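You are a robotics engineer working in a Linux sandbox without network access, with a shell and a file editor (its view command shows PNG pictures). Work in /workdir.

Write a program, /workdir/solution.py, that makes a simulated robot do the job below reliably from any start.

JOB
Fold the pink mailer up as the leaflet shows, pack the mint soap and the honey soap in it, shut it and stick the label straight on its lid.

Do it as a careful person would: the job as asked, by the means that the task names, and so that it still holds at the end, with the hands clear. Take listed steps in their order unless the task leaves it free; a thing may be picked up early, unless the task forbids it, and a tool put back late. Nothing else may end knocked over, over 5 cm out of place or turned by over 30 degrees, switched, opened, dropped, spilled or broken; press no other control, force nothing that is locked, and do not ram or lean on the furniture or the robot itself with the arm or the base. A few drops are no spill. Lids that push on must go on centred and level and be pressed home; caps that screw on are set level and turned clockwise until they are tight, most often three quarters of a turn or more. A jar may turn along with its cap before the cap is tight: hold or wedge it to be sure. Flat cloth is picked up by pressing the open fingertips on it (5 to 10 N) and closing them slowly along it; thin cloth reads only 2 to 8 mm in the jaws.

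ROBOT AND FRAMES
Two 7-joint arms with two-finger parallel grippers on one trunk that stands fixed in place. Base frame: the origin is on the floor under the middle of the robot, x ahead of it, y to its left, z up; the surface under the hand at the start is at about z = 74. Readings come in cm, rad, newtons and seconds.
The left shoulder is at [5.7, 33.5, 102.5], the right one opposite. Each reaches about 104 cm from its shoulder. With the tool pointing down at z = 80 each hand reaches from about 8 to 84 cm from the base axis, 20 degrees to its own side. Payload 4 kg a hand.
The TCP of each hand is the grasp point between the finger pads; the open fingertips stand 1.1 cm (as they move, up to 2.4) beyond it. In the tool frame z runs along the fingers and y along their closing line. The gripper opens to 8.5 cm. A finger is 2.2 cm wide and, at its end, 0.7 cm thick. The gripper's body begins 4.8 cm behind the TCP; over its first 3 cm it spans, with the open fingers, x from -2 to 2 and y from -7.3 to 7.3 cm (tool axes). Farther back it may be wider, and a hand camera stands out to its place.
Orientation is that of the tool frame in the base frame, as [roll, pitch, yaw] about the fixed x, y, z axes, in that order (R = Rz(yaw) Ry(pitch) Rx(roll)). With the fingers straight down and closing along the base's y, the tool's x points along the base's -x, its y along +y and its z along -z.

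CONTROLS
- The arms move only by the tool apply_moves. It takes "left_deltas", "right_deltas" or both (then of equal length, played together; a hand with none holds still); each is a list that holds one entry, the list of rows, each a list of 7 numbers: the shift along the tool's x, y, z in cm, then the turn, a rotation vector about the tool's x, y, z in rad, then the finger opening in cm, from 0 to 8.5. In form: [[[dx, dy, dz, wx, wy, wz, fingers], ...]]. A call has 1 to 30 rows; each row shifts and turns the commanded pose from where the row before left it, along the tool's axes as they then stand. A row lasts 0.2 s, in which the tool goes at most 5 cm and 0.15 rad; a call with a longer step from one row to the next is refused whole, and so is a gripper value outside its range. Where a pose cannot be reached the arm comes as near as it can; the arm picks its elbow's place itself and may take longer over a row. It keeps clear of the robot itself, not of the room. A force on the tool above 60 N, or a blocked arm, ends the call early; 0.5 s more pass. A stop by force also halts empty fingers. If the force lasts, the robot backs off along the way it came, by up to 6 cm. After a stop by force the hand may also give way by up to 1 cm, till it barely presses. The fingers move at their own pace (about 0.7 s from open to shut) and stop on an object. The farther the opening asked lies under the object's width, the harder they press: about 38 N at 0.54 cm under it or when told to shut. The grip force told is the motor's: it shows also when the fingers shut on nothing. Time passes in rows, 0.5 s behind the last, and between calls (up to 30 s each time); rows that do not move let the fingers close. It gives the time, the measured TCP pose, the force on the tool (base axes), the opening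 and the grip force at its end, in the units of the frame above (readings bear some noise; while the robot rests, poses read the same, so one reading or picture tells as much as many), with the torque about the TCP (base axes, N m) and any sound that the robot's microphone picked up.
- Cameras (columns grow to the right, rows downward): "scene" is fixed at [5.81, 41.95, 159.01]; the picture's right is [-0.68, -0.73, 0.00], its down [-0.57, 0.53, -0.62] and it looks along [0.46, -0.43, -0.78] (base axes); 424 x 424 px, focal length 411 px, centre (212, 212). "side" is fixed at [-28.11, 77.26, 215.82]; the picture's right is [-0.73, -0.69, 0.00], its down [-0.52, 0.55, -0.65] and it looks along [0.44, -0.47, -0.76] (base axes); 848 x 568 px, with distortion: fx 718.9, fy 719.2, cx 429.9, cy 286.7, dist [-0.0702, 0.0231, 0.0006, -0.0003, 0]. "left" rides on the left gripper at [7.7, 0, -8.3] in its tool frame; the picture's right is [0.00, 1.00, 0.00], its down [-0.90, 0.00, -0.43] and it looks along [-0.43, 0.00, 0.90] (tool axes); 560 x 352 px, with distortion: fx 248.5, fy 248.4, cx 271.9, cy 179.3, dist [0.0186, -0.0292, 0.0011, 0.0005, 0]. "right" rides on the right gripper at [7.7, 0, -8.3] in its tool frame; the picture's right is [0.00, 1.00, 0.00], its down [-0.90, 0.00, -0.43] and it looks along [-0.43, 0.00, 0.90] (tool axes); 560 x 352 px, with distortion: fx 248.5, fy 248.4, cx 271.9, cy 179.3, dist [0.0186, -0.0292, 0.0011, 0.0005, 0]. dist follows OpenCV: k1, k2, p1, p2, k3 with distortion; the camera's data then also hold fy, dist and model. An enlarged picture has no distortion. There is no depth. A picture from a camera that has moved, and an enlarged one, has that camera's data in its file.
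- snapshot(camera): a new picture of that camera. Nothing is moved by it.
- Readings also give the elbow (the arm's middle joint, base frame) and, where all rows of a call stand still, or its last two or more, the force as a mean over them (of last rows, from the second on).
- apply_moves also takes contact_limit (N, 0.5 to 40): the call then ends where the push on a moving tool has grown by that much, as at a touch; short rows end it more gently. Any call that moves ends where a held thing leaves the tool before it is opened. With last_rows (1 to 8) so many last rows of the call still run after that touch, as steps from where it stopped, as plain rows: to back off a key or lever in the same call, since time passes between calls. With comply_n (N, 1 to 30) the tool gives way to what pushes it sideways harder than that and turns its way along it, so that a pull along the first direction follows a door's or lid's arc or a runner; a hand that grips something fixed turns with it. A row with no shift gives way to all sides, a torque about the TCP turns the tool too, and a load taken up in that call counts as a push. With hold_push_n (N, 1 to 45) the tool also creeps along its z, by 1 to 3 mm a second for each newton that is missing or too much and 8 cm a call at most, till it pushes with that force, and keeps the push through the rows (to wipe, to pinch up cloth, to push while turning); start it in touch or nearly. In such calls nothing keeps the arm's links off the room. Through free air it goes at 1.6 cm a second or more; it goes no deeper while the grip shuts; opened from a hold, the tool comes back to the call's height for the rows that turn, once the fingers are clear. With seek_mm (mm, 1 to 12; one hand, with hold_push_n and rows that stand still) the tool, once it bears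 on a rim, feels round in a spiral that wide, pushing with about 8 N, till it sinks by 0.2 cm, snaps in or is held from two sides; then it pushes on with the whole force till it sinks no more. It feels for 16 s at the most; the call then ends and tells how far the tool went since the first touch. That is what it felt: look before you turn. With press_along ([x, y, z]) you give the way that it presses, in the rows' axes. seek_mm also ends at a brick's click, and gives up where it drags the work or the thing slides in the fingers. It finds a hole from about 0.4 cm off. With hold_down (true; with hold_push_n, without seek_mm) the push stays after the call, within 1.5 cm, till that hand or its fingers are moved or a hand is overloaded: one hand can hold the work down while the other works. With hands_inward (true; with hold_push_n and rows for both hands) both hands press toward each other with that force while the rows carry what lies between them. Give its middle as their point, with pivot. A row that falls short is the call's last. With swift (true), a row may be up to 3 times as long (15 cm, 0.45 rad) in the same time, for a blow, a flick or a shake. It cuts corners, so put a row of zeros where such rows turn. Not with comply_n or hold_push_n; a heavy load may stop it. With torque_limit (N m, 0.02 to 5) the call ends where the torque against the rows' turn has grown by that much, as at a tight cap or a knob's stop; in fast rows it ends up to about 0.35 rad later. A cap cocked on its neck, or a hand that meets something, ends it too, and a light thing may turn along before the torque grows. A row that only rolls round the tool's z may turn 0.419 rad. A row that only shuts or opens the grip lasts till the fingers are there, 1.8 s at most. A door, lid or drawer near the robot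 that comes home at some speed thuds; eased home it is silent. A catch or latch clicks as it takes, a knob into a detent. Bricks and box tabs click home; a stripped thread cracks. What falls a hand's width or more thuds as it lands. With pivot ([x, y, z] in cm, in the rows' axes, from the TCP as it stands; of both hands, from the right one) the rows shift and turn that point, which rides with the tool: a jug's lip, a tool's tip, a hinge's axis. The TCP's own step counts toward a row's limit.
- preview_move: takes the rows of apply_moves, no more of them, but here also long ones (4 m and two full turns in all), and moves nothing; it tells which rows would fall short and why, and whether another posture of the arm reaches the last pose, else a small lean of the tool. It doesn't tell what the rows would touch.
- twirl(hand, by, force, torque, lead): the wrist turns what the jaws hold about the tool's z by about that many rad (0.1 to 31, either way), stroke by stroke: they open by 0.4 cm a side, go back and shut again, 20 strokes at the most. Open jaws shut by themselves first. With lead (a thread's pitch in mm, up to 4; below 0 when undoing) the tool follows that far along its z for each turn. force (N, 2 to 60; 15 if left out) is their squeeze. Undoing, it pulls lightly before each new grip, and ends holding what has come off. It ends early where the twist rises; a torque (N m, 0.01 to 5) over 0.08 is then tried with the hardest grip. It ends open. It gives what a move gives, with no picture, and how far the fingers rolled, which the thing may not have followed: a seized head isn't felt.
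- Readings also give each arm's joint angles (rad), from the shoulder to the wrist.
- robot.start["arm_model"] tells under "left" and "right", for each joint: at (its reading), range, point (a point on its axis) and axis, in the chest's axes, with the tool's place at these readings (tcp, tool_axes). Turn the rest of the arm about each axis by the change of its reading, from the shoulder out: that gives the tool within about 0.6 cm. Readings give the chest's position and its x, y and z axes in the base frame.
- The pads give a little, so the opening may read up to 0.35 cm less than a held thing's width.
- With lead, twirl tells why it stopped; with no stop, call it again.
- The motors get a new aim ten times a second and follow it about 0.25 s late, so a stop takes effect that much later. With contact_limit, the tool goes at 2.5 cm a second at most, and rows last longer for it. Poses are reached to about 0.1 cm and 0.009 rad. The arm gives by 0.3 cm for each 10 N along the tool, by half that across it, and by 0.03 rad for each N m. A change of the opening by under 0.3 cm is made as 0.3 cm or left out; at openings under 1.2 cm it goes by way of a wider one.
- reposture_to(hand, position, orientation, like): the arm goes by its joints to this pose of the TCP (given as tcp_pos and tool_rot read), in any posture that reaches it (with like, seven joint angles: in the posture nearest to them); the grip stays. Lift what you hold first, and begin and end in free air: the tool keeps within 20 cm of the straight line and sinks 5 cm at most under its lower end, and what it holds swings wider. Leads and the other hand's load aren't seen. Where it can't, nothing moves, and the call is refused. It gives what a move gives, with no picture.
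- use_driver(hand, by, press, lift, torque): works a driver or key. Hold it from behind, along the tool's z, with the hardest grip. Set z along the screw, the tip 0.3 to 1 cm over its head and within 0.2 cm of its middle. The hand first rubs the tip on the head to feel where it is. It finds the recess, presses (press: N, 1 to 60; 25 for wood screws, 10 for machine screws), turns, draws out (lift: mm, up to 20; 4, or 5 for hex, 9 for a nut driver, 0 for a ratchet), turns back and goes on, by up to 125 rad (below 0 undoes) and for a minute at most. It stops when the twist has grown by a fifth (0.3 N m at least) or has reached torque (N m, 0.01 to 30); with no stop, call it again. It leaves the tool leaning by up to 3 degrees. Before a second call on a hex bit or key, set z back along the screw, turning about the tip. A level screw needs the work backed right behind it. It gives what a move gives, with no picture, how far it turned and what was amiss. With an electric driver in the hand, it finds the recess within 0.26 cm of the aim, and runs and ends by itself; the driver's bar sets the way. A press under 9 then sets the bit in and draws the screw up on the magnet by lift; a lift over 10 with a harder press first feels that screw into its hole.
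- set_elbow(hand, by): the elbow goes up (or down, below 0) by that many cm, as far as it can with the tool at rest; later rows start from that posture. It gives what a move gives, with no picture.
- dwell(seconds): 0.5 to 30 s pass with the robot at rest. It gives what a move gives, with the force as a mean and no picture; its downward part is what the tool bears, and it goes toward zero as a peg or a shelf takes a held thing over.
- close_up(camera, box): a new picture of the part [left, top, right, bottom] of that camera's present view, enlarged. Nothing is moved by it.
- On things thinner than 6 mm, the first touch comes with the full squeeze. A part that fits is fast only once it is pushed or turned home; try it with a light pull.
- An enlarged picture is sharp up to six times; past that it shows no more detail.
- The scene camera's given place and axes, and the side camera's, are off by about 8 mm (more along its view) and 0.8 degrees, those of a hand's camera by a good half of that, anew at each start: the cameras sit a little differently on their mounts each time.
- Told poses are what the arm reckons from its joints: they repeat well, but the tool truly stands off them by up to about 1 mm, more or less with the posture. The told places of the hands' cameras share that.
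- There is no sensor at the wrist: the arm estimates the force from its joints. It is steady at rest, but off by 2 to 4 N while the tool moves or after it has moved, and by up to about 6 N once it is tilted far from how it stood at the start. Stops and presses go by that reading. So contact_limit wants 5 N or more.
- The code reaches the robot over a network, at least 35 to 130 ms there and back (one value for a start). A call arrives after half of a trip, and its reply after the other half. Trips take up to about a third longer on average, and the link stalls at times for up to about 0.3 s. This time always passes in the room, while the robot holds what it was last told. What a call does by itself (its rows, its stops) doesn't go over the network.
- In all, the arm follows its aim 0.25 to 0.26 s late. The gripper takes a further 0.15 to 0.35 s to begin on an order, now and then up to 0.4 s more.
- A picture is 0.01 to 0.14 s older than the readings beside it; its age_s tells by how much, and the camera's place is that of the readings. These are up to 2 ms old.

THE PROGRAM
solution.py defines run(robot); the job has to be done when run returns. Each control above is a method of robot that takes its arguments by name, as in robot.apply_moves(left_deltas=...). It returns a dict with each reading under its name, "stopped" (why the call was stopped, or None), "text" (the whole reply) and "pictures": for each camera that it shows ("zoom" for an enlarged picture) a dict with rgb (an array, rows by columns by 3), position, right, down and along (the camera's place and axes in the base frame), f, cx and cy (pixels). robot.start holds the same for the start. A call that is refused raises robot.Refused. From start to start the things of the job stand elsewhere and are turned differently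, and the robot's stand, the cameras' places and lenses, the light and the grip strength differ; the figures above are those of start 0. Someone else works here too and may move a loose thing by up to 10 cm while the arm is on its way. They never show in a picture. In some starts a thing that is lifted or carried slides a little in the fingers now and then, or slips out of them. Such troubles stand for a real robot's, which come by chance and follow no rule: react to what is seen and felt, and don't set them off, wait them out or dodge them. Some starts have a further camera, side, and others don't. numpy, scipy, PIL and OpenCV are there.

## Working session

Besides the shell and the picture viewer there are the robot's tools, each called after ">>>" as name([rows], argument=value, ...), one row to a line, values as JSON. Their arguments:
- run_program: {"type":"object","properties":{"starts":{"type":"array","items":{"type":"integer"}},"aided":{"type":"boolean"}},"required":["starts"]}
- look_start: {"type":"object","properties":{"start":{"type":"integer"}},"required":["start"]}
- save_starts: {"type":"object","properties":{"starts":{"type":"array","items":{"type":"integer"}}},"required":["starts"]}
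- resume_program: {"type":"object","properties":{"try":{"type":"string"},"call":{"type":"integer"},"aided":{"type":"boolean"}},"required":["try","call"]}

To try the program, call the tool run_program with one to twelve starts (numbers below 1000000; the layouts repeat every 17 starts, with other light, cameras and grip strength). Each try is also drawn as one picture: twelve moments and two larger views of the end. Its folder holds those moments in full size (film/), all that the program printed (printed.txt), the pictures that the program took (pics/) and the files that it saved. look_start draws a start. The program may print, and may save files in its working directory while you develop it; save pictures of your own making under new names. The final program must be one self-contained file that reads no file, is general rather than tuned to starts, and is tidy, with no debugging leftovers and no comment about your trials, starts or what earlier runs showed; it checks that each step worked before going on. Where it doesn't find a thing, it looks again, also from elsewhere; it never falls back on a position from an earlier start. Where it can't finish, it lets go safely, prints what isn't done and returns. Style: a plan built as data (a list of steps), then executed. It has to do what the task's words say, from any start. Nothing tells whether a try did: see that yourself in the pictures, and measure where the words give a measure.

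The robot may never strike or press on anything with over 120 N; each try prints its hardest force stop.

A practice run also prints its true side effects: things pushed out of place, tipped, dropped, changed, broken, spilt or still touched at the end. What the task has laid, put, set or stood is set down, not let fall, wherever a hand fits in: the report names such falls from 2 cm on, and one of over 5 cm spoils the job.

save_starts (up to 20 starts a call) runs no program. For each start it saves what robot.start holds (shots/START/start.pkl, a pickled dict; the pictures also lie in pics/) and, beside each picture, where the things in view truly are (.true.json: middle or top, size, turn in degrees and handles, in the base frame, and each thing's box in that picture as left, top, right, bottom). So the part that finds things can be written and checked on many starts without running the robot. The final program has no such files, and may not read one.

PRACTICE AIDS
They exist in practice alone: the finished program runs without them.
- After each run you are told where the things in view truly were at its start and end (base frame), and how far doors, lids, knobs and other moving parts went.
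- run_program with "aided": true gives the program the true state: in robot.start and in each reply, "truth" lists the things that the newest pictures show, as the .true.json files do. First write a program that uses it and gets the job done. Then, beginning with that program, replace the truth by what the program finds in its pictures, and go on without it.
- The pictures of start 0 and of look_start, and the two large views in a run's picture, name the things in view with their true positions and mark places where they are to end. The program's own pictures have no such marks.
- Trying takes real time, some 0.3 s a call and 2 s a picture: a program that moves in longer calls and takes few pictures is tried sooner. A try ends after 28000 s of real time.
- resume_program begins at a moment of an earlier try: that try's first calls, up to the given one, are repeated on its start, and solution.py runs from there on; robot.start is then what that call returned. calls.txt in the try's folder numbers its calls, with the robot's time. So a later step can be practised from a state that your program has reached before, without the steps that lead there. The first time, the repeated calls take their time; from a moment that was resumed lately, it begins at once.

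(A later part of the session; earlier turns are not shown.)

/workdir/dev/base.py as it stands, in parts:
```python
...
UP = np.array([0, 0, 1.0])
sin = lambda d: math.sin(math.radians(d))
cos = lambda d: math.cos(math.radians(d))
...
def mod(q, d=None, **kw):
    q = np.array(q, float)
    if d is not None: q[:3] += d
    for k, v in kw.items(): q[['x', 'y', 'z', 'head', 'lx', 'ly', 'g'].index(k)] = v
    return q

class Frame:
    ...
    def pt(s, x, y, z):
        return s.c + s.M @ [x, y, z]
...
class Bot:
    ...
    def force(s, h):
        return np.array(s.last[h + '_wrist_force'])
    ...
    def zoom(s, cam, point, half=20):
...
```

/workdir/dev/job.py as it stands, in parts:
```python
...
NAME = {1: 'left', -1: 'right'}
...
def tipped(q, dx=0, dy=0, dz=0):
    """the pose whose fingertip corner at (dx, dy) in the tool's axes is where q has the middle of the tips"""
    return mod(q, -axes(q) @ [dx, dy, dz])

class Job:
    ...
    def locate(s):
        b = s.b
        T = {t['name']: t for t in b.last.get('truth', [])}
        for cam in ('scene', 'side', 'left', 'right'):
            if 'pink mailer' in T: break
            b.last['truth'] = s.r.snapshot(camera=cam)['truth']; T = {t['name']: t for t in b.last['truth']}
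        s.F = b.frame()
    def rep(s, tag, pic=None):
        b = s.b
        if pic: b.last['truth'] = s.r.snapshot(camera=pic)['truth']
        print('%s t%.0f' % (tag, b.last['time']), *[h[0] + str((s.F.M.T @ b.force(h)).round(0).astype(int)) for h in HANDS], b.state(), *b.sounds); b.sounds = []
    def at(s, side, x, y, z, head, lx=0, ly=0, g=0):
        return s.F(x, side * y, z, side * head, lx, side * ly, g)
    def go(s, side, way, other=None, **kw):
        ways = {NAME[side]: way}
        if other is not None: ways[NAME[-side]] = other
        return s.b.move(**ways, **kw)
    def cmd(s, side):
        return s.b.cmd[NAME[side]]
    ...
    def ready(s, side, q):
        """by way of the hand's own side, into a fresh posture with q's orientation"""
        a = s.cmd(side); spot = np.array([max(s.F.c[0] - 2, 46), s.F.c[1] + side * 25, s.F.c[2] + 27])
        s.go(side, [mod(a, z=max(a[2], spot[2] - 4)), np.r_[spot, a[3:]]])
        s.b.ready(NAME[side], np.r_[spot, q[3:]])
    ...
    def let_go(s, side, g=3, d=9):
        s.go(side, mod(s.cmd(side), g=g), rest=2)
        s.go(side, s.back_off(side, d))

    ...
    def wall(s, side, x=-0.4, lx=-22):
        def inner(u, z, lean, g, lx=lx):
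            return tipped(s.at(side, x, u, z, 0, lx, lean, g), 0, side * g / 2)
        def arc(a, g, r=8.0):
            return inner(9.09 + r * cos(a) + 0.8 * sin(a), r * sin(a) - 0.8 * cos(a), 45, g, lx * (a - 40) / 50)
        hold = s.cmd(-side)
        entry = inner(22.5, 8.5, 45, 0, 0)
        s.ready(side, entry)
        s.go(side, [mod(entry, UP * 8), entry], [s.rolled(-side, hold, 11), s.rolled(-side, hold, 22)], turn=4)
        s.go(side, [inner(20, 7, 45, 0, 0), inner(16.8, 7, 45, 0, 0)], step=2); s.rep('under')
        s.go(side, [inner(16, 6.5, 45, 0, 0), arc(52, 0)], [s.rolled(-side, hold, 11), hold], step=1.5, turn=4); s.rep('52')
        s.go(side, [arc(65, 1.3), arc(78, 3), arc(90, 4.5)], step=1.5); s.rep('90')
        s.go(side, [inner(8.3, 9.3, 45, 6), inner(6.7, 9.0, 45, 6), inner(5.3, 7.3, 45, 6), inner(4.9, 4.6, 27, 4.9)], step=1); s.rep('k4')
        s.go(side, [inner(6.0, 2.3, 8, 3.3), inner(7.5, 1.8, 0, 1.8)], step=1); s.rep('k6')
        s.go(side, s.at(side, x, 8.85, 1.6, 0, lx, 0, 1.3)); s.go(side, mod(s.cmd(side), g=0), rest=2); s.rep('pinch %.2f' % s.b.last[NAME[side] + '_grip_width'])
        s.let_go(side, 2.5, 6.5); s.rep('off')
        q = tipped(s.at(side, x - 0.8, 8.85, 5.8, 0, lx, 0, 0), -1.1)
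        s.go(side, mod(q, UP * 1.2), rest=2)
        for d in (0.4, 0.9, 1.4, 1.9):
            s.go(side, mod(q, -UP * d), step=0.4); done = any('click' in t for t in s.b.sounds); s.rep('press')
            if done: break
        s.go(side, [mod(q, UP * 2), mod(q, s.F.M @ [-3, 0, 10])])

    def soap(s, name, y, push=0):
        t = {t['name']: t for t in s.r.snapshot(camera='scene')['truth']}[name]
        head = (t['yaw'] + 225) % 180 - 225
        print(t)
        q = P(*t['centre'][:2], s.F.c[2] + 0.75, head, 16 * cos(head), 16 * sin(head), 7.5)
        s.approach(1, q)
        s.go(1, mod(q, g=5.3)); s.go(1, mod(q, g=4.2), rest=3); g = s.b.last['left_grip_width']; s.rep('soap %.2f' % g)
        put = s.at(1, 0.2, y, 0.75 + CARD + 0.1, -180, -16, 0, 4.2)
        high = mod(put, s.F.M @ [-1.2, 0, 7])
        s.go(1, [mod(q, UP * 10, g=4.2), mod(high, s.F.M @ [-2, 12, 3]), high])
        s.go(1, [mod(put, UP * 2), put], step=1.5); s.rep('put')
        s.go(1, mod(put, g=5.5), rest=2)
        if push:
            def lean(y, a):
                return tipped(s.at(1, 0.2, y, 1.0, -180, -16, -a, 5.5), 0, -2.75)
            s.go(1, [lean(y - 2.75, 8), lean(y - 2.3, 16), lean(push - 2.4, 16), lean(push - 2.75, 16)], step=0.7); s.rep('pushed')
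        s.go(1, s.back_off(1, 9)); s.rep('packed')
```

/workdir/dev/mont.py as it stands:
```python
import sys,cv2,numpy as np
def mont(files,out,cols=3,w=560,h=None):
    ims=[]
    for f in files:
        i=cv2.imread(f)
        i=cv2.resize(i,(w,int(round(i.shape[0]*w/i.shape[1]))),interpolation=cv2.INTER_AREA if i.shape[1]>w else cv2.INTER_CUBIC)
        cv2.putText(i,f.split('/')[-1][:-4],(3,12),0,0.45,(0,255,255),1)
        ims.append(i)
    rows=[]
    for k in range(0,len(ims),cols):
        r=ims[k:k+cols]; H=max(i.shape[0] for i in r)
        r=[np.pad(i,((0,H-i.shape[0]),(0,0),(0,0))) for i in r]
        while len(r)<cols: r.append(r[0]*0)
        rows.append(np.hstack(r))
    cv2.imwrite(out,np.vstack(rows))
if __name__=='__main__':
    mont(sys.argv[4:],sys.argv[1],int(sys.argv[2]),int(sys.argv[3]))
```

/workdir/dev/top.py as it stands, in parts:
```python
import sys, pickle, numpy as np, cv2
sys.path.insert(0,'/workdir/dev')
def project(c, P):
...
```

>>> resume_program(try="028_start1", call=101, aided=true)

```text
start 1: the program ran to its end; ended at 460 s after 89 calls; force stops 0; side effects: none; picture: runs/031_start1/film.png
truly, at the start (base frame, cm): pink mailer middle [44.2, 3.5, 74.1], turned -73.0 degrees; mint soap middle [58.9, 30.0, 75.0], turned 132.0 degrees; pink mailer inside top [44.6, 3.6, 74.2], turned -73.0 degrees; honey soap middle [47.2, 33.5, 75.0], turned 43.0 degrees; label middle [59.0, -26.0, 81.5], turned -76.0 degrees; pink mailer right wall top middle [48.6, -10.8, 74.1], turned to -0.0 degrees (shut 90.0, open 0.0); pink mailer right inner wall middle [49.5, -13.6, 74.1], turned to -0.0 degrees (shut 90.0, open 0.0); pink mailer right back ear middle [54.6, -4.7, 74.1], turned to 0.0 degrees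 (shut 90.0, open 0.0); pink mailer right outer wall middle [47.7, -7.9, 74.1], turned to -0.0 degrees (shut 90.0, open 0.0); pink mailer right lid wing middle [62.0, -1.8, 74.1], turned to 0.0 degrees (shut 90.0, open 0.0); pink mailer right front ear middle [40.3, -9.2, 74.1], turned to -0.0 degrees (shut 90.0, open 0.0); label stand middle [62.3, -25.1, 77.7], turned -76.0 degrees; pink mailer left lid wing middle [55.8, 17.9, 74.1], turned to 0.0 degrees (shut 90.0, open 0.0); pink mailer left back ear middle [48.1, 16.2, 74.1], turned to 0.0 degrees (shut 90.0, open 0.0); pink mailer left inner wall middle [38.9, 20.6, 74.1], turned to -0.0 degrees (shut 90.0, open 0.0); pink mailer back wall middle [51.6, 5.8, 74.1], turned to -0.0 degrees (shut 90.0, open 0.0)
truly, at the end (base frame, cm): pink mailer middle [48.0, 2.9, 74.1], turned -89.0 degrees; mint soap middle [48.1, 1.0, 75.2], turned 1.0 degrees; pink mailer inside top [48.4, 2.9, 74.2], turned -89.0 degrees; honey soap middle [48.2, 7.7, 75.2], turned -3.0 degrees; label middle [59.0, -25.9, 81.5], turned -76.0 degrees; pink mailer left lid wing middle [52.5, 13.3, 84.6], turned to -0.4 degrees (shut 90.0, open 0.0); pink mailer right lid wing middle [53.0, -7.3, 84.6], turned to 0.1 degrees (shut 90.0, open 0.0); pink mailer right inner wall middle [48.2, -7.7, 79.8], turned to 61.5 degrees (shut 90.0, open 0.0); pink mailer right wall top middle [48.3, -10.2, 78.3], turned to 47.2 degrees (shut 90.0, open 0.0); pink mailer tuck flap middle [52.6, 3.0, 91.8], turned to 0.6 degrees (shut 90.0, open 0.0); pink mailer left wall top middle [47.7, 11.7, 79.7], turned to 88.7 degrees (shut 90.0, open 0.0); pink mailer right outer wall middle [48.2, -8.2, 76.1], turned to 45.0 degrees (shut 90.0, open 0.0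); pink mailer left outer wall middle [47.7, 12.0, 76.9], turned to 89.5 degrees (shut 90.0, open 0.0); pink mailer left inner wall middle [47.7, 11.4, 77.0], turned to 90.5 degrees (shut 90.0, open 0.0); pink mailer left front ear middle [44.9, 11.6, 76.8], turned to 89.4 degrees (shut 90.0, open 0.0); pink mailer right front ear middle [45.4, -6.1, 76.8], turned to 89.1 degrees (shut 90.0, open 0.0)
truly, parts that move: pink mailer right wall top turns from 90 (shut) to 0 (open) degrees: -0 at the start, -0 to 101 on the way, 47.2 at the end; pink mailer right inner wall turns from 90 (shut) to 0 (open) degrees: -0 at the start, -0 to 107.1 on the way, 61.5 at the end; pink mailer right back ear turns from 90 (shut) to 0 (open) degrees: 0 at the start, -27.5 to 149.6 on the way, 86.4 at the end; pink mailer right outer wall turns from 90 (shut) to 0 (open) degrees: -0 at the start, -0 to 90.5 on the way, 45 at the end; pink mailer right lid wing turns from 90 (shut) to 0 (open) degrees: 0 at the start, 0 to 0.1 on the way, 0.1 at the end; pink mailer right front ear turns from 90 (shut) to 0 (open) degrees: -0 at the start, -0.9 to 162.3 on the way, 89.1 at the end; pink mailer left lid wing turns from 90 (shut) to 0 (open) degrees: 0 at the start, -0.4 to 0.1 on the way, -0.4 at the end; pink mailer left back ear turns from 90 (shut) to 0 (open) degrees: 0 at the start, -27.5 to 155.5 on the way, 89.4 at the end
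93 riw 11 row 90 rwt 96 box [ 0.1 -0.   0.1] 0/0
k6 t375 l[ 0 -1  1] r[4 1 3] | fw 89 lbe 89 lfe 89 liw 90 low 90 lwt 89 rbe 90 rfe 92 riw 62 row 90 rwt 101 box [ 0.1 -0.   0.1] 0/0
   (left the tool)
pinch 0.64 t378 l[0 1 1] r[ 2 -2 -2] | fw 89 lbe 89 lfe 89 liw 90 low 90 lwt 89 rbe 90 rfe 90 riw 107 row 90 rwt 73 box [0.1 0.1 0.1] 0/0 stopped in row 1 (right hand): the held thing left the tool; the commanded pose is now the measured one
off t381 l[-1 -1  0] r[ 1  1 -1] | fw 89 lbe 89 lfe 89 liw 90 low 90 lwt 89 rfe 89 riw 105 row 90 rwt 73 box [ 0.1 -0.   0.1] 0/0
press t384 l[0 0 0] r[1 1 6] | fw 89 lfe 89 liw 90 low 90 lwt 89 rbe 90 rfe 90 riw 105 row 90 rwt 74 box [ 0.1 -0.   0.1] 0/0
press t385 l[ 1  0 -1] r[-1  0 15] | fw 89 lfe 89 liw 90 low 90 lwt 89 rbe 90 rfe 90 riw 105 row 90 rwt 74 box [ 0.1 -0.   0.1] 0/0
press t386 l[ 1  0 -1] r[-3 -2 25] | fw 89 lfe 89 liw 90 low 90 lwt 89 rbe 90 rfe 90 riw 104 row 90 rwt 74 box [ 0.1 -0.   0.1] 0/0
press t387 l[ 2  0 -2] r[-5 -4 33] | fw 89 lfe 89 liw 90 low 90 lwt 89 rbe 90 rfe 90 riw 104 row 90 rwt 74 box [ 0.1 -0.   0.1] 1/0
end t402 l[ 0 -2  0] r[1 2 0] | bw 90 fw 89 lbe 89 lfe 89 liw 90 low 90 lwt 89 l 1 rwt 74 box [ 0.1 -0.   0.1] 0/0
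{'name': 'honey soap', 'centre': [47.2, 33.5, 75.0], 'size': [7.0, 4.8, 2.0], 'yaw': 43.0, 'tilt': 0, 'foot_top_z': [74.0, 76.0]}
soap 4.79 t414 l[ 0  0 -1] r[ 1 -1 -1] | bw 90 fw 89 lbe 89 lfe 89 liw 90 low 90 lwt 89 rwt 74 box [0.  0.  0.1] 0/0
put t420 l[-1 -1  1] r[ 2  0 -2] | bw 90 fw 89 lbe 89 lfe 89 liw 90 low 90 lwt 89 l 1 rfe 89 riw 105 row 90 box [0.  0.  0.1] 0/0
pushed t423 l[1 0 0] r[ 2  0 -2] | bw 90 fw 89 lbe 89 lfe 89 liw 90 low 90 lwt 89 l 1 rbe 87 rfe 89 box [0.  0.  0.1] 0/0
packed t424 l[ 0 -1  0] r[ 2  0 -2] | bw 90 fw 89 lbe 89 lfe 89 liw 90 low 90 lwt 89 l 1 riw 61 box [0.  0.  0.1] 0/0
{'name': 'mint soap', 'centre': [58.9, 30.0, 75.0], 'size': [7.0, 4.8, 2.0], 'yaw': 132.0, 'tilt': 0, 'foot_top_z': [74.0, 76.0]}
soap 4.79 t442 l[-1  0  0] r[2 2 0] | bw 90 lbe 89 lfe 89 liw 90 low 90 lwt 89 l 1 riw 61 rwt 51 box [0.  0.  0.1] 0/0
put t449 l[-4  2 13] r[1 1 2] | bw 90 fw 89 liw 90 low 90 lwt 89 l 1 rbe 87 rfe 89 riw 74 row 50 rwt 44 box [0.  0.  0.1] 0/0
packed t451 l[ 1  1 -1] r[0 1 1] | bw 90 fw 89 liw 90 lwt 89 l 1 rbe 86 rfe 89 riw 62 row 45 box [ 0.1 -0.2  0.1] 0/0
   pic | lfe 89 liw 90 low 90 lwt 89 rfe 89 riw 62 row 45 rwt 47 box [ 0.1 -0.2  0.1] 0/0
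   pic | lfe 89 liw 90 low 90 lwt 89 rfe 89 riw 62 row 45 rwt 47 box [ 0.1 -0.2  0.1] 0/0
```

```bash
cd /workdir && cat runs/031_start1/printed.txt | cut -c1-260; ls runs/031_start1/pics; cat runs/031_start1/calls.txt | awk 'NR>100' | cut -c1-110 | head -100
```

```text
grip 0.20 t295 l[ 0 -1  0] r[ 0  0 -1] | bw 80 fw 89 lbe 89 lfe 90 rbe 85 rfe 93 box [0.  0.  0.1] 0/0
nudged t305 l[ 0 -1  0] r[1 0 1] | bw 92 fw 89 lfe 90 l 2 rbe 85 rfe 93 tf 1 box [-0.1  0.   0.1] 0/0
rest t307 l[-1  0  0] r[ 1 -1  0] | bw 92 fw 89 lfe 90 l 2 rbe 85 rfe 93 tf 1 box [-0.1  0.   0.1] 0/0
under t317 l[2 1 2] r[ 3 -1  3] | bw 91 fw 89 low 1 lwt 1 l 1 rbe 84 rfe 93 row 22 rwt 1 box [-0.  -0.8  3.4] 0/21
52 t319 l[ 1 -1  1] r[1 1 4] | bw 90 fw 89 lbe 88 lfe 89 liw 6 low 49 lwt 7 rbe 84 rfe 93 row 8 box [-0.2  0.   0.1] 0/0
90 t321 l[0 0 0] r[1 0 4] | bw 90 fw 89 lbe 89 lfe 89 liw 4 low 86 lwt 4 rbe 84 rfe 93 row 8 box [-0.2  0.   0.1] 0/0
k4 t323 l[ 0 -1  1] r[1 1 3] | bw 90 fw 89 lbe 90 lfe 90 liw 11 low 90 lwt 101 rbe 84 rfe 93 row 8 box [-0.2  0.   0.1] 0/0
k6 t325 l[0 1 7] r[1 1 5] | bw 90 fw 89 lbe 90 lfe 90 liw 94 low 90 lwt 77 rbe 84 rfe 93 row 8 box [-0.2  0.   0.1] 0/0
pinch 0.64 t328 l[ 1 -2  4] r[-1  2  2] | bw 90 fw 89 lbe 90 lfe 90 liw 107 low 90 lwt 73 rbe 84 rfe 93 row 8 box [-0.2  0.   0.1] 0/0
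off t331 l[ 0 -1 -1] r[0 2 1] | bw 90 fw 89 lbe 89 lfe 89 liw 100 low 90 lwt 79 rbe 84 rfe 93 row 8 box [-0.1  0.   0.1] 0/0
press t333 l[-1  1  9] r[2 4 2] | fw 89 lbe 90 lfe 90 liw 90 low 90 lwt 89 l 1 rbe 84 rfe 93 row 8 box [-0.1  0.   0.1] 0/0 heard: click
grip 0.20 t362 l[-1 -1  0] r[1 0 0] | bw 90 fw 89 lbe 89 lfe 89 liw 90 low 90 lwt 89 l 1 rbe 84 rfe 93 box [0.  0.  0.1] 0/0
under t368 l[ 1 -2  1] r[1 1 1] | bw 90 fw 89 lbe 89 lfe 89 liw 90 low 90 lwt 89 rfe 93 row 8 rwt 1 box [0.1 0.8 3.5] 1/22
52 t370 l[ 0 -1  4] r[ 1 -1  1] | fw 90 lbe 89 lfe 89 liw 90 low 90 lwt 89 rfe 93 riw 6 row 50 rwt 7 box [ 0.1 -0.   0.1] 0/0
90 t371 l[0 0 1] r[ 3  1 -2] | fw 89 lfe 89 liw 90 low 90 lwt 89 rbe 89 rfe 93 riw 4 row 86 rwt 5 box [0.1 0.1 0.1] 0/0
k4 t374 l[1 0 0] r[4 0 2] | fw 89 lfe 89 liw 90 low 90 lwt 89 rbe 90 rfe 93 riw 11 row 90 rwt 96 box [ 0.1 -0.   0.1] 0/0
k6 t375 l[ 0 -1  1] r[4 1 3] | fw 89 lbe 89 lfe 89 liw 90 low 90 lwt 89 rbe 90 rfe 92 riw 62 row 90 rwt 101 box [ 0.1 -0.   0.1] 0/0
   (left the tool)
pinch 0.64 t378 l[0 1 1] r[ 2 -2 -2] | fw 89 lbe 89 lfe 89 liw 90 low 90 lwt 89 rbe 90 rfe 90 riw 107 row 90 rwt 73 box [0.1 0.1 0.1] 0/0 stopped in row 1 (right hand): the held thing left the tool; the commanded pose is now the measured one
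off t381 l[-1 -1  0] r[ 1  1 -1] | fw 89 lbe 89 lfe 89 liw 90 low 90 lwt 89 rfe 89 riw 105 row 90 rwt 73 box [ 0.1 -0.   0.1] 0/0
press t384 l[0 0 0] r[1 1 6] | fw 89 lfe 89 liw 90 low 90 lwt 89 rbe 90 rfe 90 riw 105 row 90 rwt 74 box [ 0.1 -0.   0.1] 0/0
press t385 l[ 1  0 -1] r[-1  0 15] | fw 89 lfe 89 liw 90 low 90 lwt 89 rbe 90 rfe 90 riw 105 row 90 rwt 74 box [ 0.1 -0.   0.1] 0/0
press t386 l[ 1  0 -1] r[-3 -2 25] | fw 89 lfe 89 liw 90 low 90 lwt 89 rbe 90 rfe 90 riw 104 row 90 rwt 74 box [ 0.1 -0.   0.1] 0/0
press t387 l[ 2  0 -2] r[-5 -4 33] | fw 89 lfe 89 liw 90 low 90 lwt 89 rbe 90 rfe 90 riw 104 row 90 rwt 74 box [ 0.1 -0.   0.1] 1/0
end t402 l[ 0 -2  0] r[1 2 0] | bw 90 fw 89 lbe 89 lfe 89 liw 90 low 90 lwt 89 l 1 rwt 74 box [ 0.1 -0.   0.1] 0/0
{'name': 'honey soap', 'centre': [47.2, 33.5, 75.0], 'size': [7.0, 4.8, 2.0], 'yaw': 43.0, 'tilt': 0, 'foot_top_z': [74.0, 76.0]}
soap 4.79 t414 l[ 0  0 -1] r[ 1 -1 -1] | bw 90 fw 89 lbe 89 lfe 89 liw 90 low 90 lwt 89 rwt 74 box [0.  0.  0.1] 0/0
put t420 l[-1 -1  1] r[ 2  0 -2] | bw 90 fw 89 lbe 89 lfe 89 liw 90 low 90 lwt 89 l 1 rfe 89 riw 105 row 90 box [0.  0.  0.1] 0/0
pushed t423 l[1 0 0] r[ 2  0 -2] | bw 90 fw 89 lbe 89 lfe 89 liw 90 low 90 lwt 89 l 1 rbe 87 rfe 89 box [0.  0.  0.1] 0/0
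packed t424 l[ 0 -1  0] r[ 2  0 -2] | bw 90 fw 89 lbe 89 lfe 89 liw 90 low 90 lwt 89 l 1 riw 61 box [0.  0.  0.1] 0/0
{'name': 'mint soap', 'centre': [58.9, 30.0, 75.0], 'size': [7.0, 4.8, 2.0], 'yaw': 132.0, 'tilt': 0, 'foot_top_z': [74.0, 76.0]}
soap 4.79 t442 l[-1  0  0] r[2 2 0] | bw 90 lbe 89 lfe 89 liw 90 low 90 lwt 89 l 1 riw 61 rwt 51 box [0.  0.  0.1] 0/0
put t449 l[-4  2 13] r[1 1 2] | bw 90 fw 89 liw 90 low 90 lwt 89 l 1 rbe 87 rfe 89 riw 74 row 50 rwt 44 box [0.  0.  0.1] 0/0
packed t451 l[ 1  1 -1] r[0 1 1] | bw 90 fw 89 liw 90 lwt 89 l 1 rbe 86 rfe 89 riw 62 row 45 box [ 0.1 -0.2  0.1] 0/0
   pic | lfe 89 liw 90 low 90 lwt 89 rfe 89 riw 62 row 45 rwt 47 box [ 0.1 -0.2  0.1] 0/0
   pic | lfe 89 liw 90 low 90 lwt 89 rfe 89 riw 62 row 45 rwt 47 box [ 0.1 -0.2  0.1] 0/0
139_side.json
139_side.png
141_side.json
141_side.png
195_side.json
195_side.png
196_scene.json
196_scene.png
209_scene.json
209_scene.png
223_zoom.json
223_zoom.png
224_zoom.json
224_zoom.png
101 279.3 s apply_moves
102 282.4 s apply_moves
103 287.2 s reposture_to
104 289.7 s apply_moves
105 291.8 s apply_moves
106 293.0 s apply_moves
107 294.6 s apply_moves
108 295.9 s apply_moves
109 298.1 s reposture_to
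110 301.2 s apply_moves
111 304.9 s apply_moves
112 304.9 s snapshot
113 307.1 s apply_moves
114 307.2 s snapshot
115 309.3 s apply_moves
116 313.2 s reposture_to
117 315.7 s apply_moves
118 317.3 s apply_moves
119 319.0 s apply_moves
120 320.6 s apply_moves
121 323.1 s apply_moves
122 324.6 s apply_moves
123 325.8 s apply_moves
124 328.2 s apply_moves
125 329.7 s apply_moves
126 330.7 s apply_moves
127 332.1 s apply_moves
128 333.4 s apply_moves
129 334.8 s apply_moves
130 336.5 s apply_moves
131 337.7 s apply_moves
132 341.1 s apply_moves
133 345.3 s reposture_to
134 347.3 s apply_moves
135 355.3 s reposture_to
136 357.8 s apply_moves
137 359.3 s apply_moves
138 360.6 s apply_moves
139 362.1 s apply_moves
140 363.1 s apply_moves
141 363.9 s reposture_to
142 365.6 s apply_moves
143 367.7 s apply_moves
144 369.5 s apply_moves
145 370.9 s apply_moves
146 373.6 s apply_moves
147 375.0 s apply_moves
148 376.0 s apply_moves
149 376.8 s apply_moves
150 378.5 s apply_moves
151 380.1 s apply_moves
152 381.2 s apply_moves
153 382.3 s apply_moves
154 383.7 s apply_moves
155 384.6 s apply_moves
156 385.6 s apply_moves
157 386.6 s apply_moves
158 388.2 s apply_moves
159 390.0 s apply_moves
160 391.1 s apply_moves
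161 393.8 s apply_moves
162 402.4 s reposture_to
163 402.5 s snapshot
164 402.5 s snapshot
165 405.1 s apply_moves
166 407.8 s reposture_to
167 409.7 s apply_moves
168 411.2 s apply_moves
169 412.5 s apply_moves
170 414.4 s apply_moves
171 418.3 s apply_moves
172 420.0 s apply_moves
173 421.2 s apply_moves
174 422.9 s apply_moves
175 424.2 s apply_moves
176 424.3 s snapshot
177 427.6 s apply_moves
178 435.2 s reposture_to
179 437.3 s apply_moves
180 438.7 s apply_moves
181 439.9 s apply_moves
182 441.8 s apply_moves
183 447.3 s apply_moves
184 449.1 s apply_moves
185 450.2 s apply_moves
186 451.4 s apply_moves
187 454.9 s apply_moves
188 459.4 s reposture_to
189 459.5 s close_up
190 459.5 s close_up
```

View /workdir/runs/031_start1/film.png

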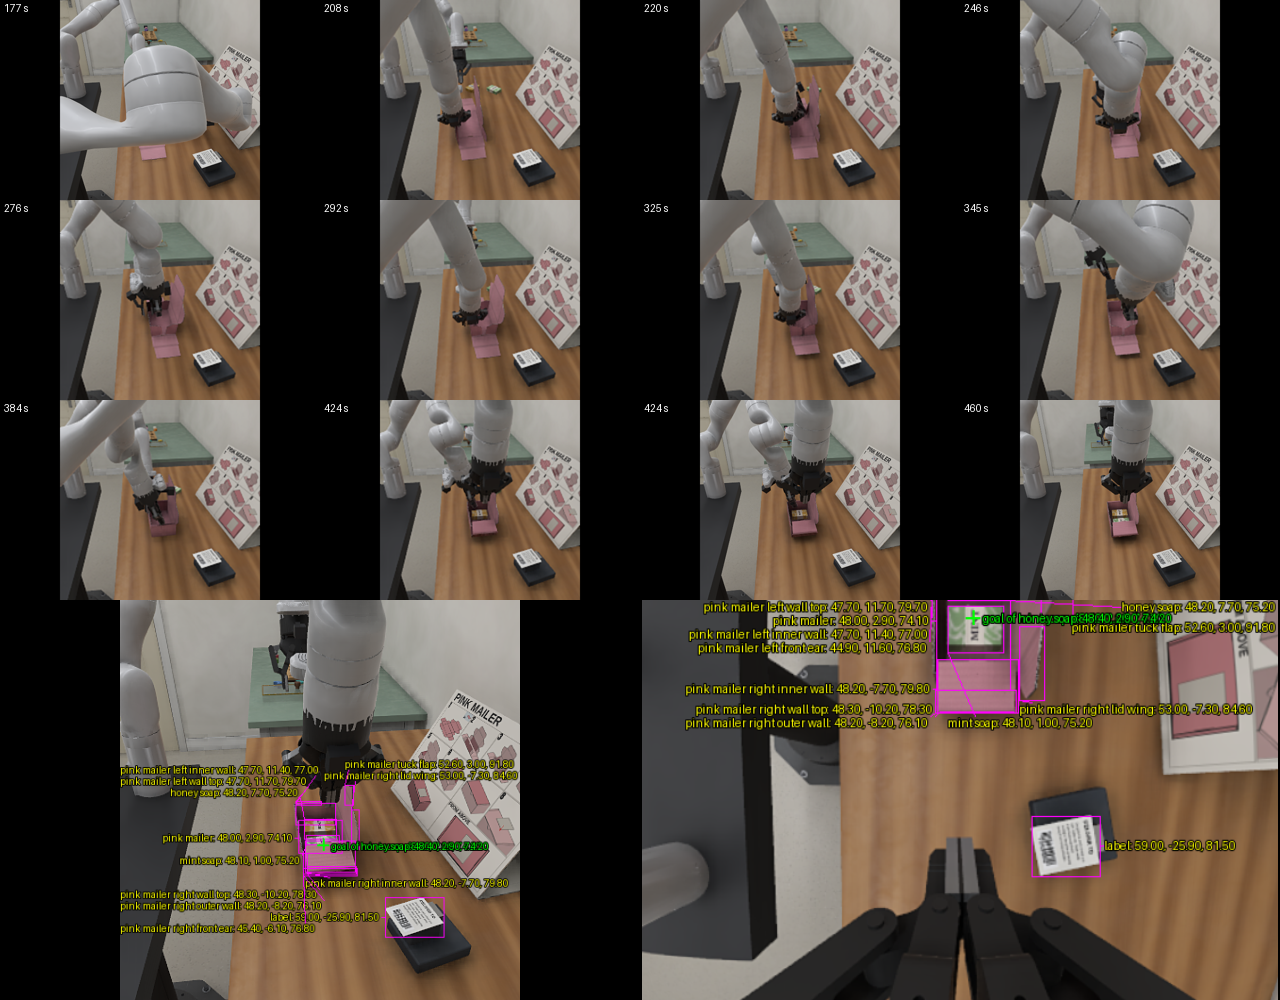

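```bash
cd /workdir && python - <<'E'
import re
s=open('dev/job.py').read()
a=s.index("        s.go(side, [inner(6.0, 2.3, 8, 3.3)")
b=s.index("    def soap(")
s=s[:a]+'''        s.go(side, [inner(6.0, 2.6, 8, 3.3), inner(7.5, 2.3, 0, 1.8)], step=1); s.rep('k6')
        s.latch(side, x, lx)

    def latch(s, side, x=-0.4, lx=-22):
        for attempt in range(3):
            s.go(side, s.at(side, x, 8.85, 2.2, 0, lx, 0, 1.3), rest=2); s.go(side, mod(s.cmd(side), g=0), rest=2); s.rep('pinch %.2f' % s.b.last[NAME[side] + '_grip_width'])
            s.go(side, mod(s.cmd(side), -UP * 0.8), step=0.4); done = any('click' in t for t in s.b.sounds); s.rep('load')
            s.go(side, mod(s.cmd(side), g=1.3), rest=2); done |= any('click' in t for t in s.b.sounds); s.rep('slip')
            s.let_go(side, 2.5, 7.2); s.rep('off')
            q = tipped(s.at(side, x - 0.8, 8.85, 5.8, 0, lx, 0, 0), -1.1)
            s.go(side, mod(q, UP * 1.2), rest=2)
            for d in (0.4, 0.9):
                if done: break
                s.go(side, mod(q, -UP * d), step=0.4); done = any('click' in t for t in s.b.sounds); s.rep('press')
            s.go(side, mod(q, UP * 2))
            if done: break
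            s.go(side, mod(q, UP * 2, g=3), rest=2)
        s.go(side, mod(q, s.F.M @ [-3, 0, 10]))

'''+s[b:]
open('dev/job.py','w').write(s)
E
cat > solution.py <<'E'
import sys; sys.path.insert(0,'/workdir/dev')
from job import *
def run(robot):
    j = s = Job(robot); b = j.b
    s.F = b.F = Frame(47.9, 3.0, 74, 0)
    j.locate()
    b.cmd['left'][6] = 0
    j.wall(-1)
    j.let_go(1); j.ready(-1, j.at(-1, 0, 0, 0, -90, 0, 20)); j.rep('end', 'side')
    j.locate()
    j.soap('honey soap', 2.2, 4.3)
    j.soap('mint soap', -2.0)
    j.ready(1, j.at(1, 0, 0, 0, -90, 0, 20))
    b.zoom('side', s.F.pt(0, 0, 3), 14); b.zoom('scene', s.F.pt(0, 0, 3), 14)
E
```

```text
(no output)
```

>>> resume_program(try="031_start1", call=139, aided=true)

```text
start 1: the program ran to its end; ended at 471 s after 61 calls; force stops 0; side effects: none; picture: runs/032_start1/film.png
truly, at the start (base frame, cm): pink mailer middle [44.2, 3.5, 74.1], turned -73.0 degrees; mint soap middle [58.9, 30.0, 75.0], turned 132.0 degrees; pink mailer inside top [44.6, 3.6, 74.2], turned -73.0 degrees; honey soap middle [47.2, 33.5, 75.0], turned 43.0 degrees; label middle [59.0, -26.0, 81.5], turned -76.0 degrees; pink mailer right wall top middle [48.6, -10.8, 74.1], turned to -0.0 degrees (shut 90.0, open 0.0); pink mailer right inner wall middle [49.5, -13.6, 74.1], turned to -0.0 degrees (shut 90.0, open 0.0); pink mailer right back ear middle [54.6, -4.7, 74.1], turned to 0.0 degrees (shut 90.0, open 0.0); pink mailer right outer wall middle [47.7, -7.9, 74.1], turned to -0.0 degrees (shut 90.0, open 0.0); pink mailer right lid wing middle [62.0, -1.8, 74.1], turned to 0.0 degrees (shut 90.0, open 0.0); pink mailer right front ear middle [40.3, -9.2, 74.1], turned to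 -0.0 degrees (shut 90.0, open 0.0); label stand middle [62.3, -25.1, 77.7], turned -76.0 degrees; pink mailer left lid wing middle [55.8, 17.9, 74.1], turned to 0.0 degrees (shut 90.0, open 0.0); pink mailer left back ear middle [48.1, 16.2, 74.1], turned to 0.0 degrees (shut 90.0, open 0.0); pink mailer left inner wall middle [38.9, 20.6, 74.1], turned to -0.0 degrees (shut 90.0, open 0.0); pink mailer back wall middle [51.6, 5.8, 74.1], turned to -0.0 degrees (shut 90.0, open 0.0)
truly, at the end (base frame, cm): pink mailer middle [47.9, 3.2, 74.1], turned -89.0 degrees; mint soap middle [48.1, 1.4, 75.2], turned 1.0 degrees; pink mailer inside top [48.3, 3.2, 74.2], turned -89.0 degrees; honey soap middle [48.1, 8.0, 75.2], turned -3.0 degrees; label middle [59.0, -25.9, 81.5], turned -76.0 degrees; pink mailer left lid wing middle [52.5, 13.6, 84.6], turned to -0.4 degrees (shut 90.0, open 0.0); pink mailer right lid wing middle [53.0, -7.0, 84.6], turned to 0.1 degrees (shut 90.0, open 0.0); pink mailer tuck flap middle [52.6, 3.3, 91.8], turned to 0.6 degrees (shut 90.0, open 0.0); pink mailer left wall top middle [47.7, 12.1, 79.7], turned to 88.7 degrees (shut 90.0, open 0.0); pink mailer right wall top middle [48.2, -5.7, 79.7], turned to 88.1 degrees (shut 90.0, open 0.0); pink mailer left outer wall middle [47.7, 12.3, 76.9], turned to 89.5 degrees (shut 90.0, open 0.0); pink mailer left inner wall middle [47.7, 11.8, 77.0], turned to 90.5 degrees (shut 90.0, open 0.0); pink mailer left front ear middle [44.9, 12.0, 76.8], turned to 89.4 degrees (shut 90.0, open 0.0); pink mailer right outer wall middle [48.2, -5.9, 76.9], turned to 89.5 degrees (shut 90.0, open 0.0); pink mailer left back ear middle [50.5, 12.1, 76.7], turned to 89.4 degrees (shut 90.0,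 open 0.0); pink mailer right front ear middle [45.3, -5.7, 76.8], turned to 89.4 degrees (shut 90.0, open 0.0)
truly, parts that move: pink mailer right wall top turns from 90 (shut) to 0 (open) degrees: -0 at the start, -0 to 102.3 on the way, 88.1 at the end; pink mailer right inner wall turns from 90 (shut) to 0 (open) degrees: -0 at the start, -0 to 107.1 on the way, 91.1 at the end; pink mailer right back ear turns from 90 (shut) to 0 (open) degrees: 0 at the start, 0 to 90 on the way, 89.4 at the end; pink mailer right outer wall turns from 90 (shut) to 0 (open) degrees: -0 at the start, -0 to 90.4 on the way, 89.5 at the end; pink mailer right lid wing turns from 90 (shut) to 0 (open) degrees: 0 at the start, 0 to 0.1 on the way, 0.1 at the end; pink mailer right front ear turns from 90 (shut) to 0 (open) degrees: -0 at the start, -0 to 93.2 on the way, 89.4 at the end; pink mailer left lid wing turns from 90 (shut) to 0 (open) degrees: 0 at the start, -0.4 to 0 on the way, -0.4 at the end; pink mailer left back ear turns from 90 (shut) to 0 (open) degrees: 0 at the start, 0 to 89.7 on the way, 89.4 at the end
 89 liw 90 low 90 lwt 89 rbe 89 rfe 89 riw 105 row 90 rwt 74 box [0.  0.1 0.1] 0/0
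off t384 l[ 1 -1  3] r[ 2  3 -1] | fw 89 lbe 89 lfe 89 liw 90 low 90 lwt 89 rfe 89 riw 105 row 90 rwt 74 box [0.  0.1 0.1] 0/0
press t386 l[ 1 -1  1] r[ 0 -1  8] | fw 89 lfe 89 liw 90 low 90 lwt 89 rbe 89 rfe 89 riw 104 row 90 rwt 74 box [0.  0.1 0.1] 0/0
press t387 l[ 1 -1  3] r[-2 -2 17] | fw 89 lfe 89 liw 90 low 90 lwt 89 rbe 90 rfe 90 riw 105 row 90 rwt 74 box [0.  0.1 0.1] 0/0
pinch 0.64 t392 l[1 1 2] r[ 2 -1  0] | fw 89 lfe 89 liw 90 low 90 lwt 89 rbe 90 rfe 90 riw 106 row 90 rwt 74 box [0.  0.1 0.1] 1/0
load t394 l[1 1 2] r[-1 -3 16] | fw 89 lfe 89 liw 90 low 90 lwt 89 rbe 90 rfe 90 riw 106 row 90 rwt 74 box [0.  0.2 0.1] 1/0
slip t396 l[ 1 -1  0] r[ 3  0 -1] | fw 89 lbe 89 lfe 89 liw 90 low 90 lwt 89 rbe 89 rfe 89 riw 102 row 90 rwt 77 box [0.  0.1 0.1] 0/0
off t398 l[ 1 -1  2] r[0 1 0] | fw 89 lbe 89 lfe 89 liw 90 low 90 lwt 89 rfe 89 riw 102 row 90 rwt 77 box [0.  0.1 0.1] 1/0
press t401 l[ 1 -1  0] r[ 2 -1  5] | fw 89 lfe 89 liw 90 low 90 lwt 89 rbe 89 rfe 89 riw 91 row 90 rwt 88 box [0.  0.1 0.1] 1/0 heard: click
end t415 l[ 0 -1  0] r[ 2  2 -1] | bw 90 fw 89 lbe 89 lfe 89 liw 90 low 90 lwt 89 l 1 rwt 88 box [0.  0.1 0.1] 0/0
{'name': 'honey soap', 'centre': [47.2, 33.5, 75.0], 'size': [7.0, 4.8, 2.0], 'yaw': 43.0, 'tilt': 0, 'foot_top_z': [74.0, 76.0]}
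soap 4.79 t426 l[ 0  1 -2] r[2 1 0] | bw 90 fw 89 lbe 89 lfe 89 liw 90 low 90 lwt 89 rwt 88 box [0.  0.  0.1] 0/0
put t431 l[ 1  0 -1] r[ 1  1 -1] | bw 90 fw 89 lbe 89 lfe 89 liw 90 low 90 lwt 89 l 1 rfe 89 riw 91 row 90 box [0.  0.  0.1] 0/0
pushed t434 l[0 0 0] r[1 1 0] | bw 90 fw 89 lbe 89 lfe 89 liw 90 low 90 lwt 89 l 1 riw 91 rwt 88 box [0.  0.  0.1] 0/0
packed t436 l[ 0  0 -1] r[1 1 0] | bw 90 fw 89 lbe 89 lfe 89 liw 90 low 90 lwt 89 l 1 rwt 88 box [0.  0.  0.1] 0/0
{'name': 'mint soap', 'centre': [58.9, 30.0, 75.0], 'size': [7.0, 4.8, 2.0], 'yaw': 132.0, 'tilt': 0, 'foot_top_z': [74.0, 76.0]}
soap 4.79 t452 l[ 0  1 -1] r[0 1 0] | bw 90 lbe 89 lfe 89 liw 90 low 90 lwt 89 l 1 rwt 88 box [0.  0.  0.1] 0/0
put t460 l[0 0 0] r[0 1 0] | bw 90 fw 89 lfe 89 liw 90 low 90 l 1 rbe 89 rfe 89 riw 91 row 90 rwt 88 box [0.  0.  0.1] 0/0
packed t463 l[ 0 -1  0] r[0 1 1] | bw 90 fw 89 lwt 89 l 1 rbe 89 rfe 89 riw 91 row 90 rwt 88 box [0.  0.  0.1] 0/0
   pic | lbe 89 lfe 89 liw 90 low 90 lwt 89 rfe 89 row 90 rwt 88 box [0.  0.  0.1] 0/0
   pic | lbe 89 lfe 89 liw 90 low 90 lwt 89 rfe 89 row 90 rwt 88 box [0.  0.  0.1] 0/0
```

```bash
cd /workdir && head -12 runs/032_start1/printed.txt | cut -c1-260; ls runs/032_start1/pics; python dev/mont.py pics/m.png 2 560 runs/032_start1/pics/*zoom.png; tail -5 runs/032_start1/calls.txt
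```

```text
under t368 l[ 0 -2  0] r[4 0 2] | bw 90 fw 89 lbe 89 lfe 89 liw 90 low 90 lwt 89 rbe 84 row 8 rwt 1 box [0.  0.7 3.4] 1/22
52 t370 l[0 2 7] r[ 1 -1  0] | fw 90 lbe 89 lfe 89 liw 90 low 90 lwt 89 rfe 93 riw 6 row 50 rwt 7 box [0.  0.1 0.1] 0/0
90 t372 l[1 0 1] r[2 0 0] | fw 89 lfe 89 liw 90 low 90 lwt 89 rbe 89 rfe 93 riw 4 row 86 rwt 5 box [0.  0.1 0.1] 0/0
k4 t374 l[ 0 -1  2] r[ 2 -1  0] | fw 89 lfe 89 liw 90 low 90 lwt 89 rbe 90 rfe 93 riw 11 row 90 rwt 96 box [0.  0.1 0.1] 0/0
k6 t376 l[0 0 0] r[ 2  0 -1] | fw 89 lfe 89 liw 90 low 90 lwt 89 rbe 90 rfe 92 riw 59 row 90 rwt 102 box [0.  0.  0.1] 0/0
pinch 0.64 t378 l[-1 -1  2] r[3 1 4] | fw 89 lfe 89 liw 90 low 90 lwt 89 rbe 90 rfe 90 riw 107 row 90 rwt 73 box [0.  0.1 0.1] 0/0
load t379 l[0 0 1] r[-1 -3 20] | fw 89 lfe 89 liw 90 low 90 lwt 89 rbe 90 rfe 90 riw 107 row 90 rwt 73 box [0.  0.1 0.1] 0/0
slip t381 l[ 0 -1  1] r[ 1  1 -1] | fw 89 lbe 89 lfe 89 liw 90 low 90 lwt 89 rbe 89 rfe 89 riw 105 row 90 rwt 74 box [0.  0.1 0.1] 0/0
off t384 l[ 1 -1  3] r[ 2  3 -1] | fw 89 lbe 89 lfe 89 liw 90 low 90 lwt 89 rfe 89 riw 105 row 90 rwt 74 box [0.  0.1 0.1] 0/0
press t386 l[ 1 -1  1] r[ 0 -1  8] | fw 89 lfe 89 liw 90 low 90 lwt 89 rbe 89 rfe 89 riw 104 row 90 rwt 74 box [0.  0.1 0.1] 0/0
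press t387 l[ 1 -1  3] r[-2 -2 17] | fw 89 lfe 89 liw 90 low 90 lwt 89 rbe 90 rfe 90 riw 105 row 90 rwt 74 box [0.  0.1 0.1] 0/0
pinch 0.64 t392 l[1 1 2] r[ 2 -1  0] | fw 89 lfe 89 liw 90 low 90 lwt 89 rbe 90 rfe 90 riw 106 row 90 rwt 74 box [0.  0.1 0.1] 1/0
208_side.json
208_side.png
209_scene.json
209_scene.png
221_scene.json
221_scene.png
235_zoom.json
235_zoom.png
236_zoom.json
236_zoom.png
196 463.1 s apply_moves
197 466.6 s apply_moves
198 471.1 s reposture_to
199 471.1 s close_up
200 471.2 s close_up
```

View /workdir/pics/m.png

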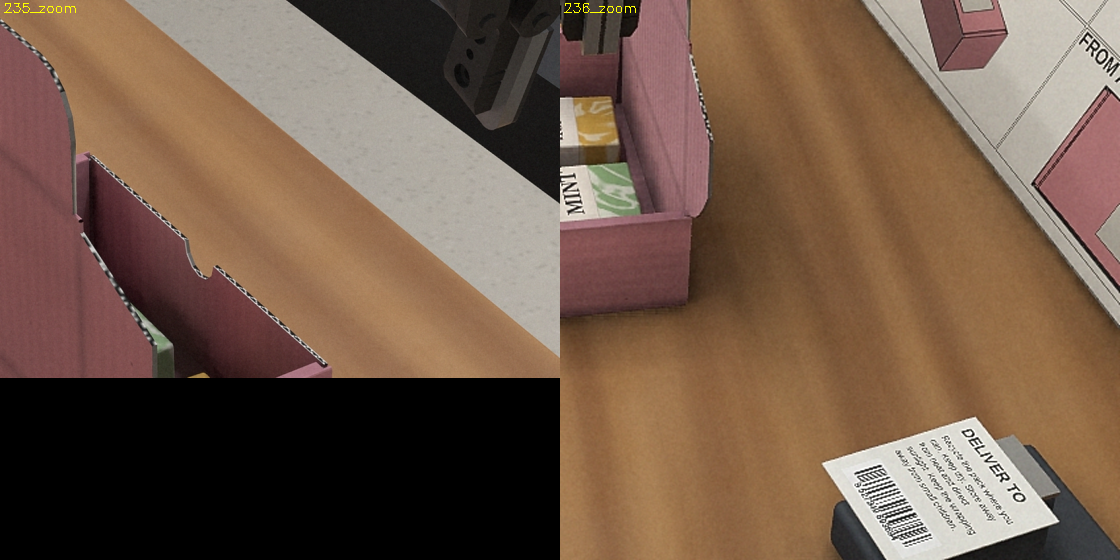

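```bash
cd /workdir && sed -n 140,150p runs/032_start1/calls.txt; cat > solution.py <<'E'
import sys; sys.path.insert(0,'/workdir/dev')
from job import *
def run(robot):
    j = s = Job(robot); b = j.b
    s.F = b.F = Frame(47.9, 3.0, 74, 0)
    j.locate()
    b.cmd['left'][6] = 0
    side = -1; x = -0.4; lx = -22
    def show(tag):
        A = {t['name'][12:]: t['now'] for t in b.last['truth'] if 'now' in t}
        o, t, i = (A.get('right ' + k, 0) for k in ('outer wall', 'wall top', 'inner wall'))
        y = 9.09 + 5.59 * cos(o) + 0.48 * cos(o + t) + 5.74 * cos(o + t + i); z = 5.59 * sin(o) + 0.48 * sin(o + t) + 5.74 * sin(o + t + i)
        print(tag, o, t, i, 'tab y %.3f z %.3f' % (y, z), 'ears', A.get('right front ear'), A.get('right back ear'), 'fw', A.get('front wall'), (s.F.M.T @ b.force('right')).round(0), b.last['right_grip_width'], b.sounds); b.sounds = []
    show('start')
    s.go(side, s.at(side, x, 8.85, 2.2, 0, lx, 0, 1.3), rest=3); show('1.3')
    for k in range(3):
        s.go(side, mod(s.cmd(side), g=0), rest=2); show('pinch')
        s.go(side, mod(s.cmd(side), g=1.3), rest=3); show('open')
    for y in (9.1, 9.3, 9.45, 9.6):
        s.go(side, s.at(side, x, y, 2.2, 0, lx, 0, 1.3), rest=2); show('push %.2f' % y)
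    for z in (1.9, 1.6, 1.3, 1.0):
        s.go(side, s.at(side, x, y, z, 0, lx, 0, 1.3), rest=1); show('down %.2f' % z)
    for y in (9.4, 9.2, 8.85):
        s.go(side, s.at(side, x, y, z, 0, lx, 0, 1.3), rest=2); show('back %.2f' % y)
E
```

```text
140 363.9 s apply_moves
141 365.4 s reposture_to
142 367.2 s apply_moves
143 368.5 s apply_moves
144 370.3 s apply_moves
145 371.8 s apply_moves
146 374.3 s apply_moves
147 375.7 s apply_moves
148 376.8 s apply_moves
149 378.2 s apply_moves
150 379.1 s apply_moves
```

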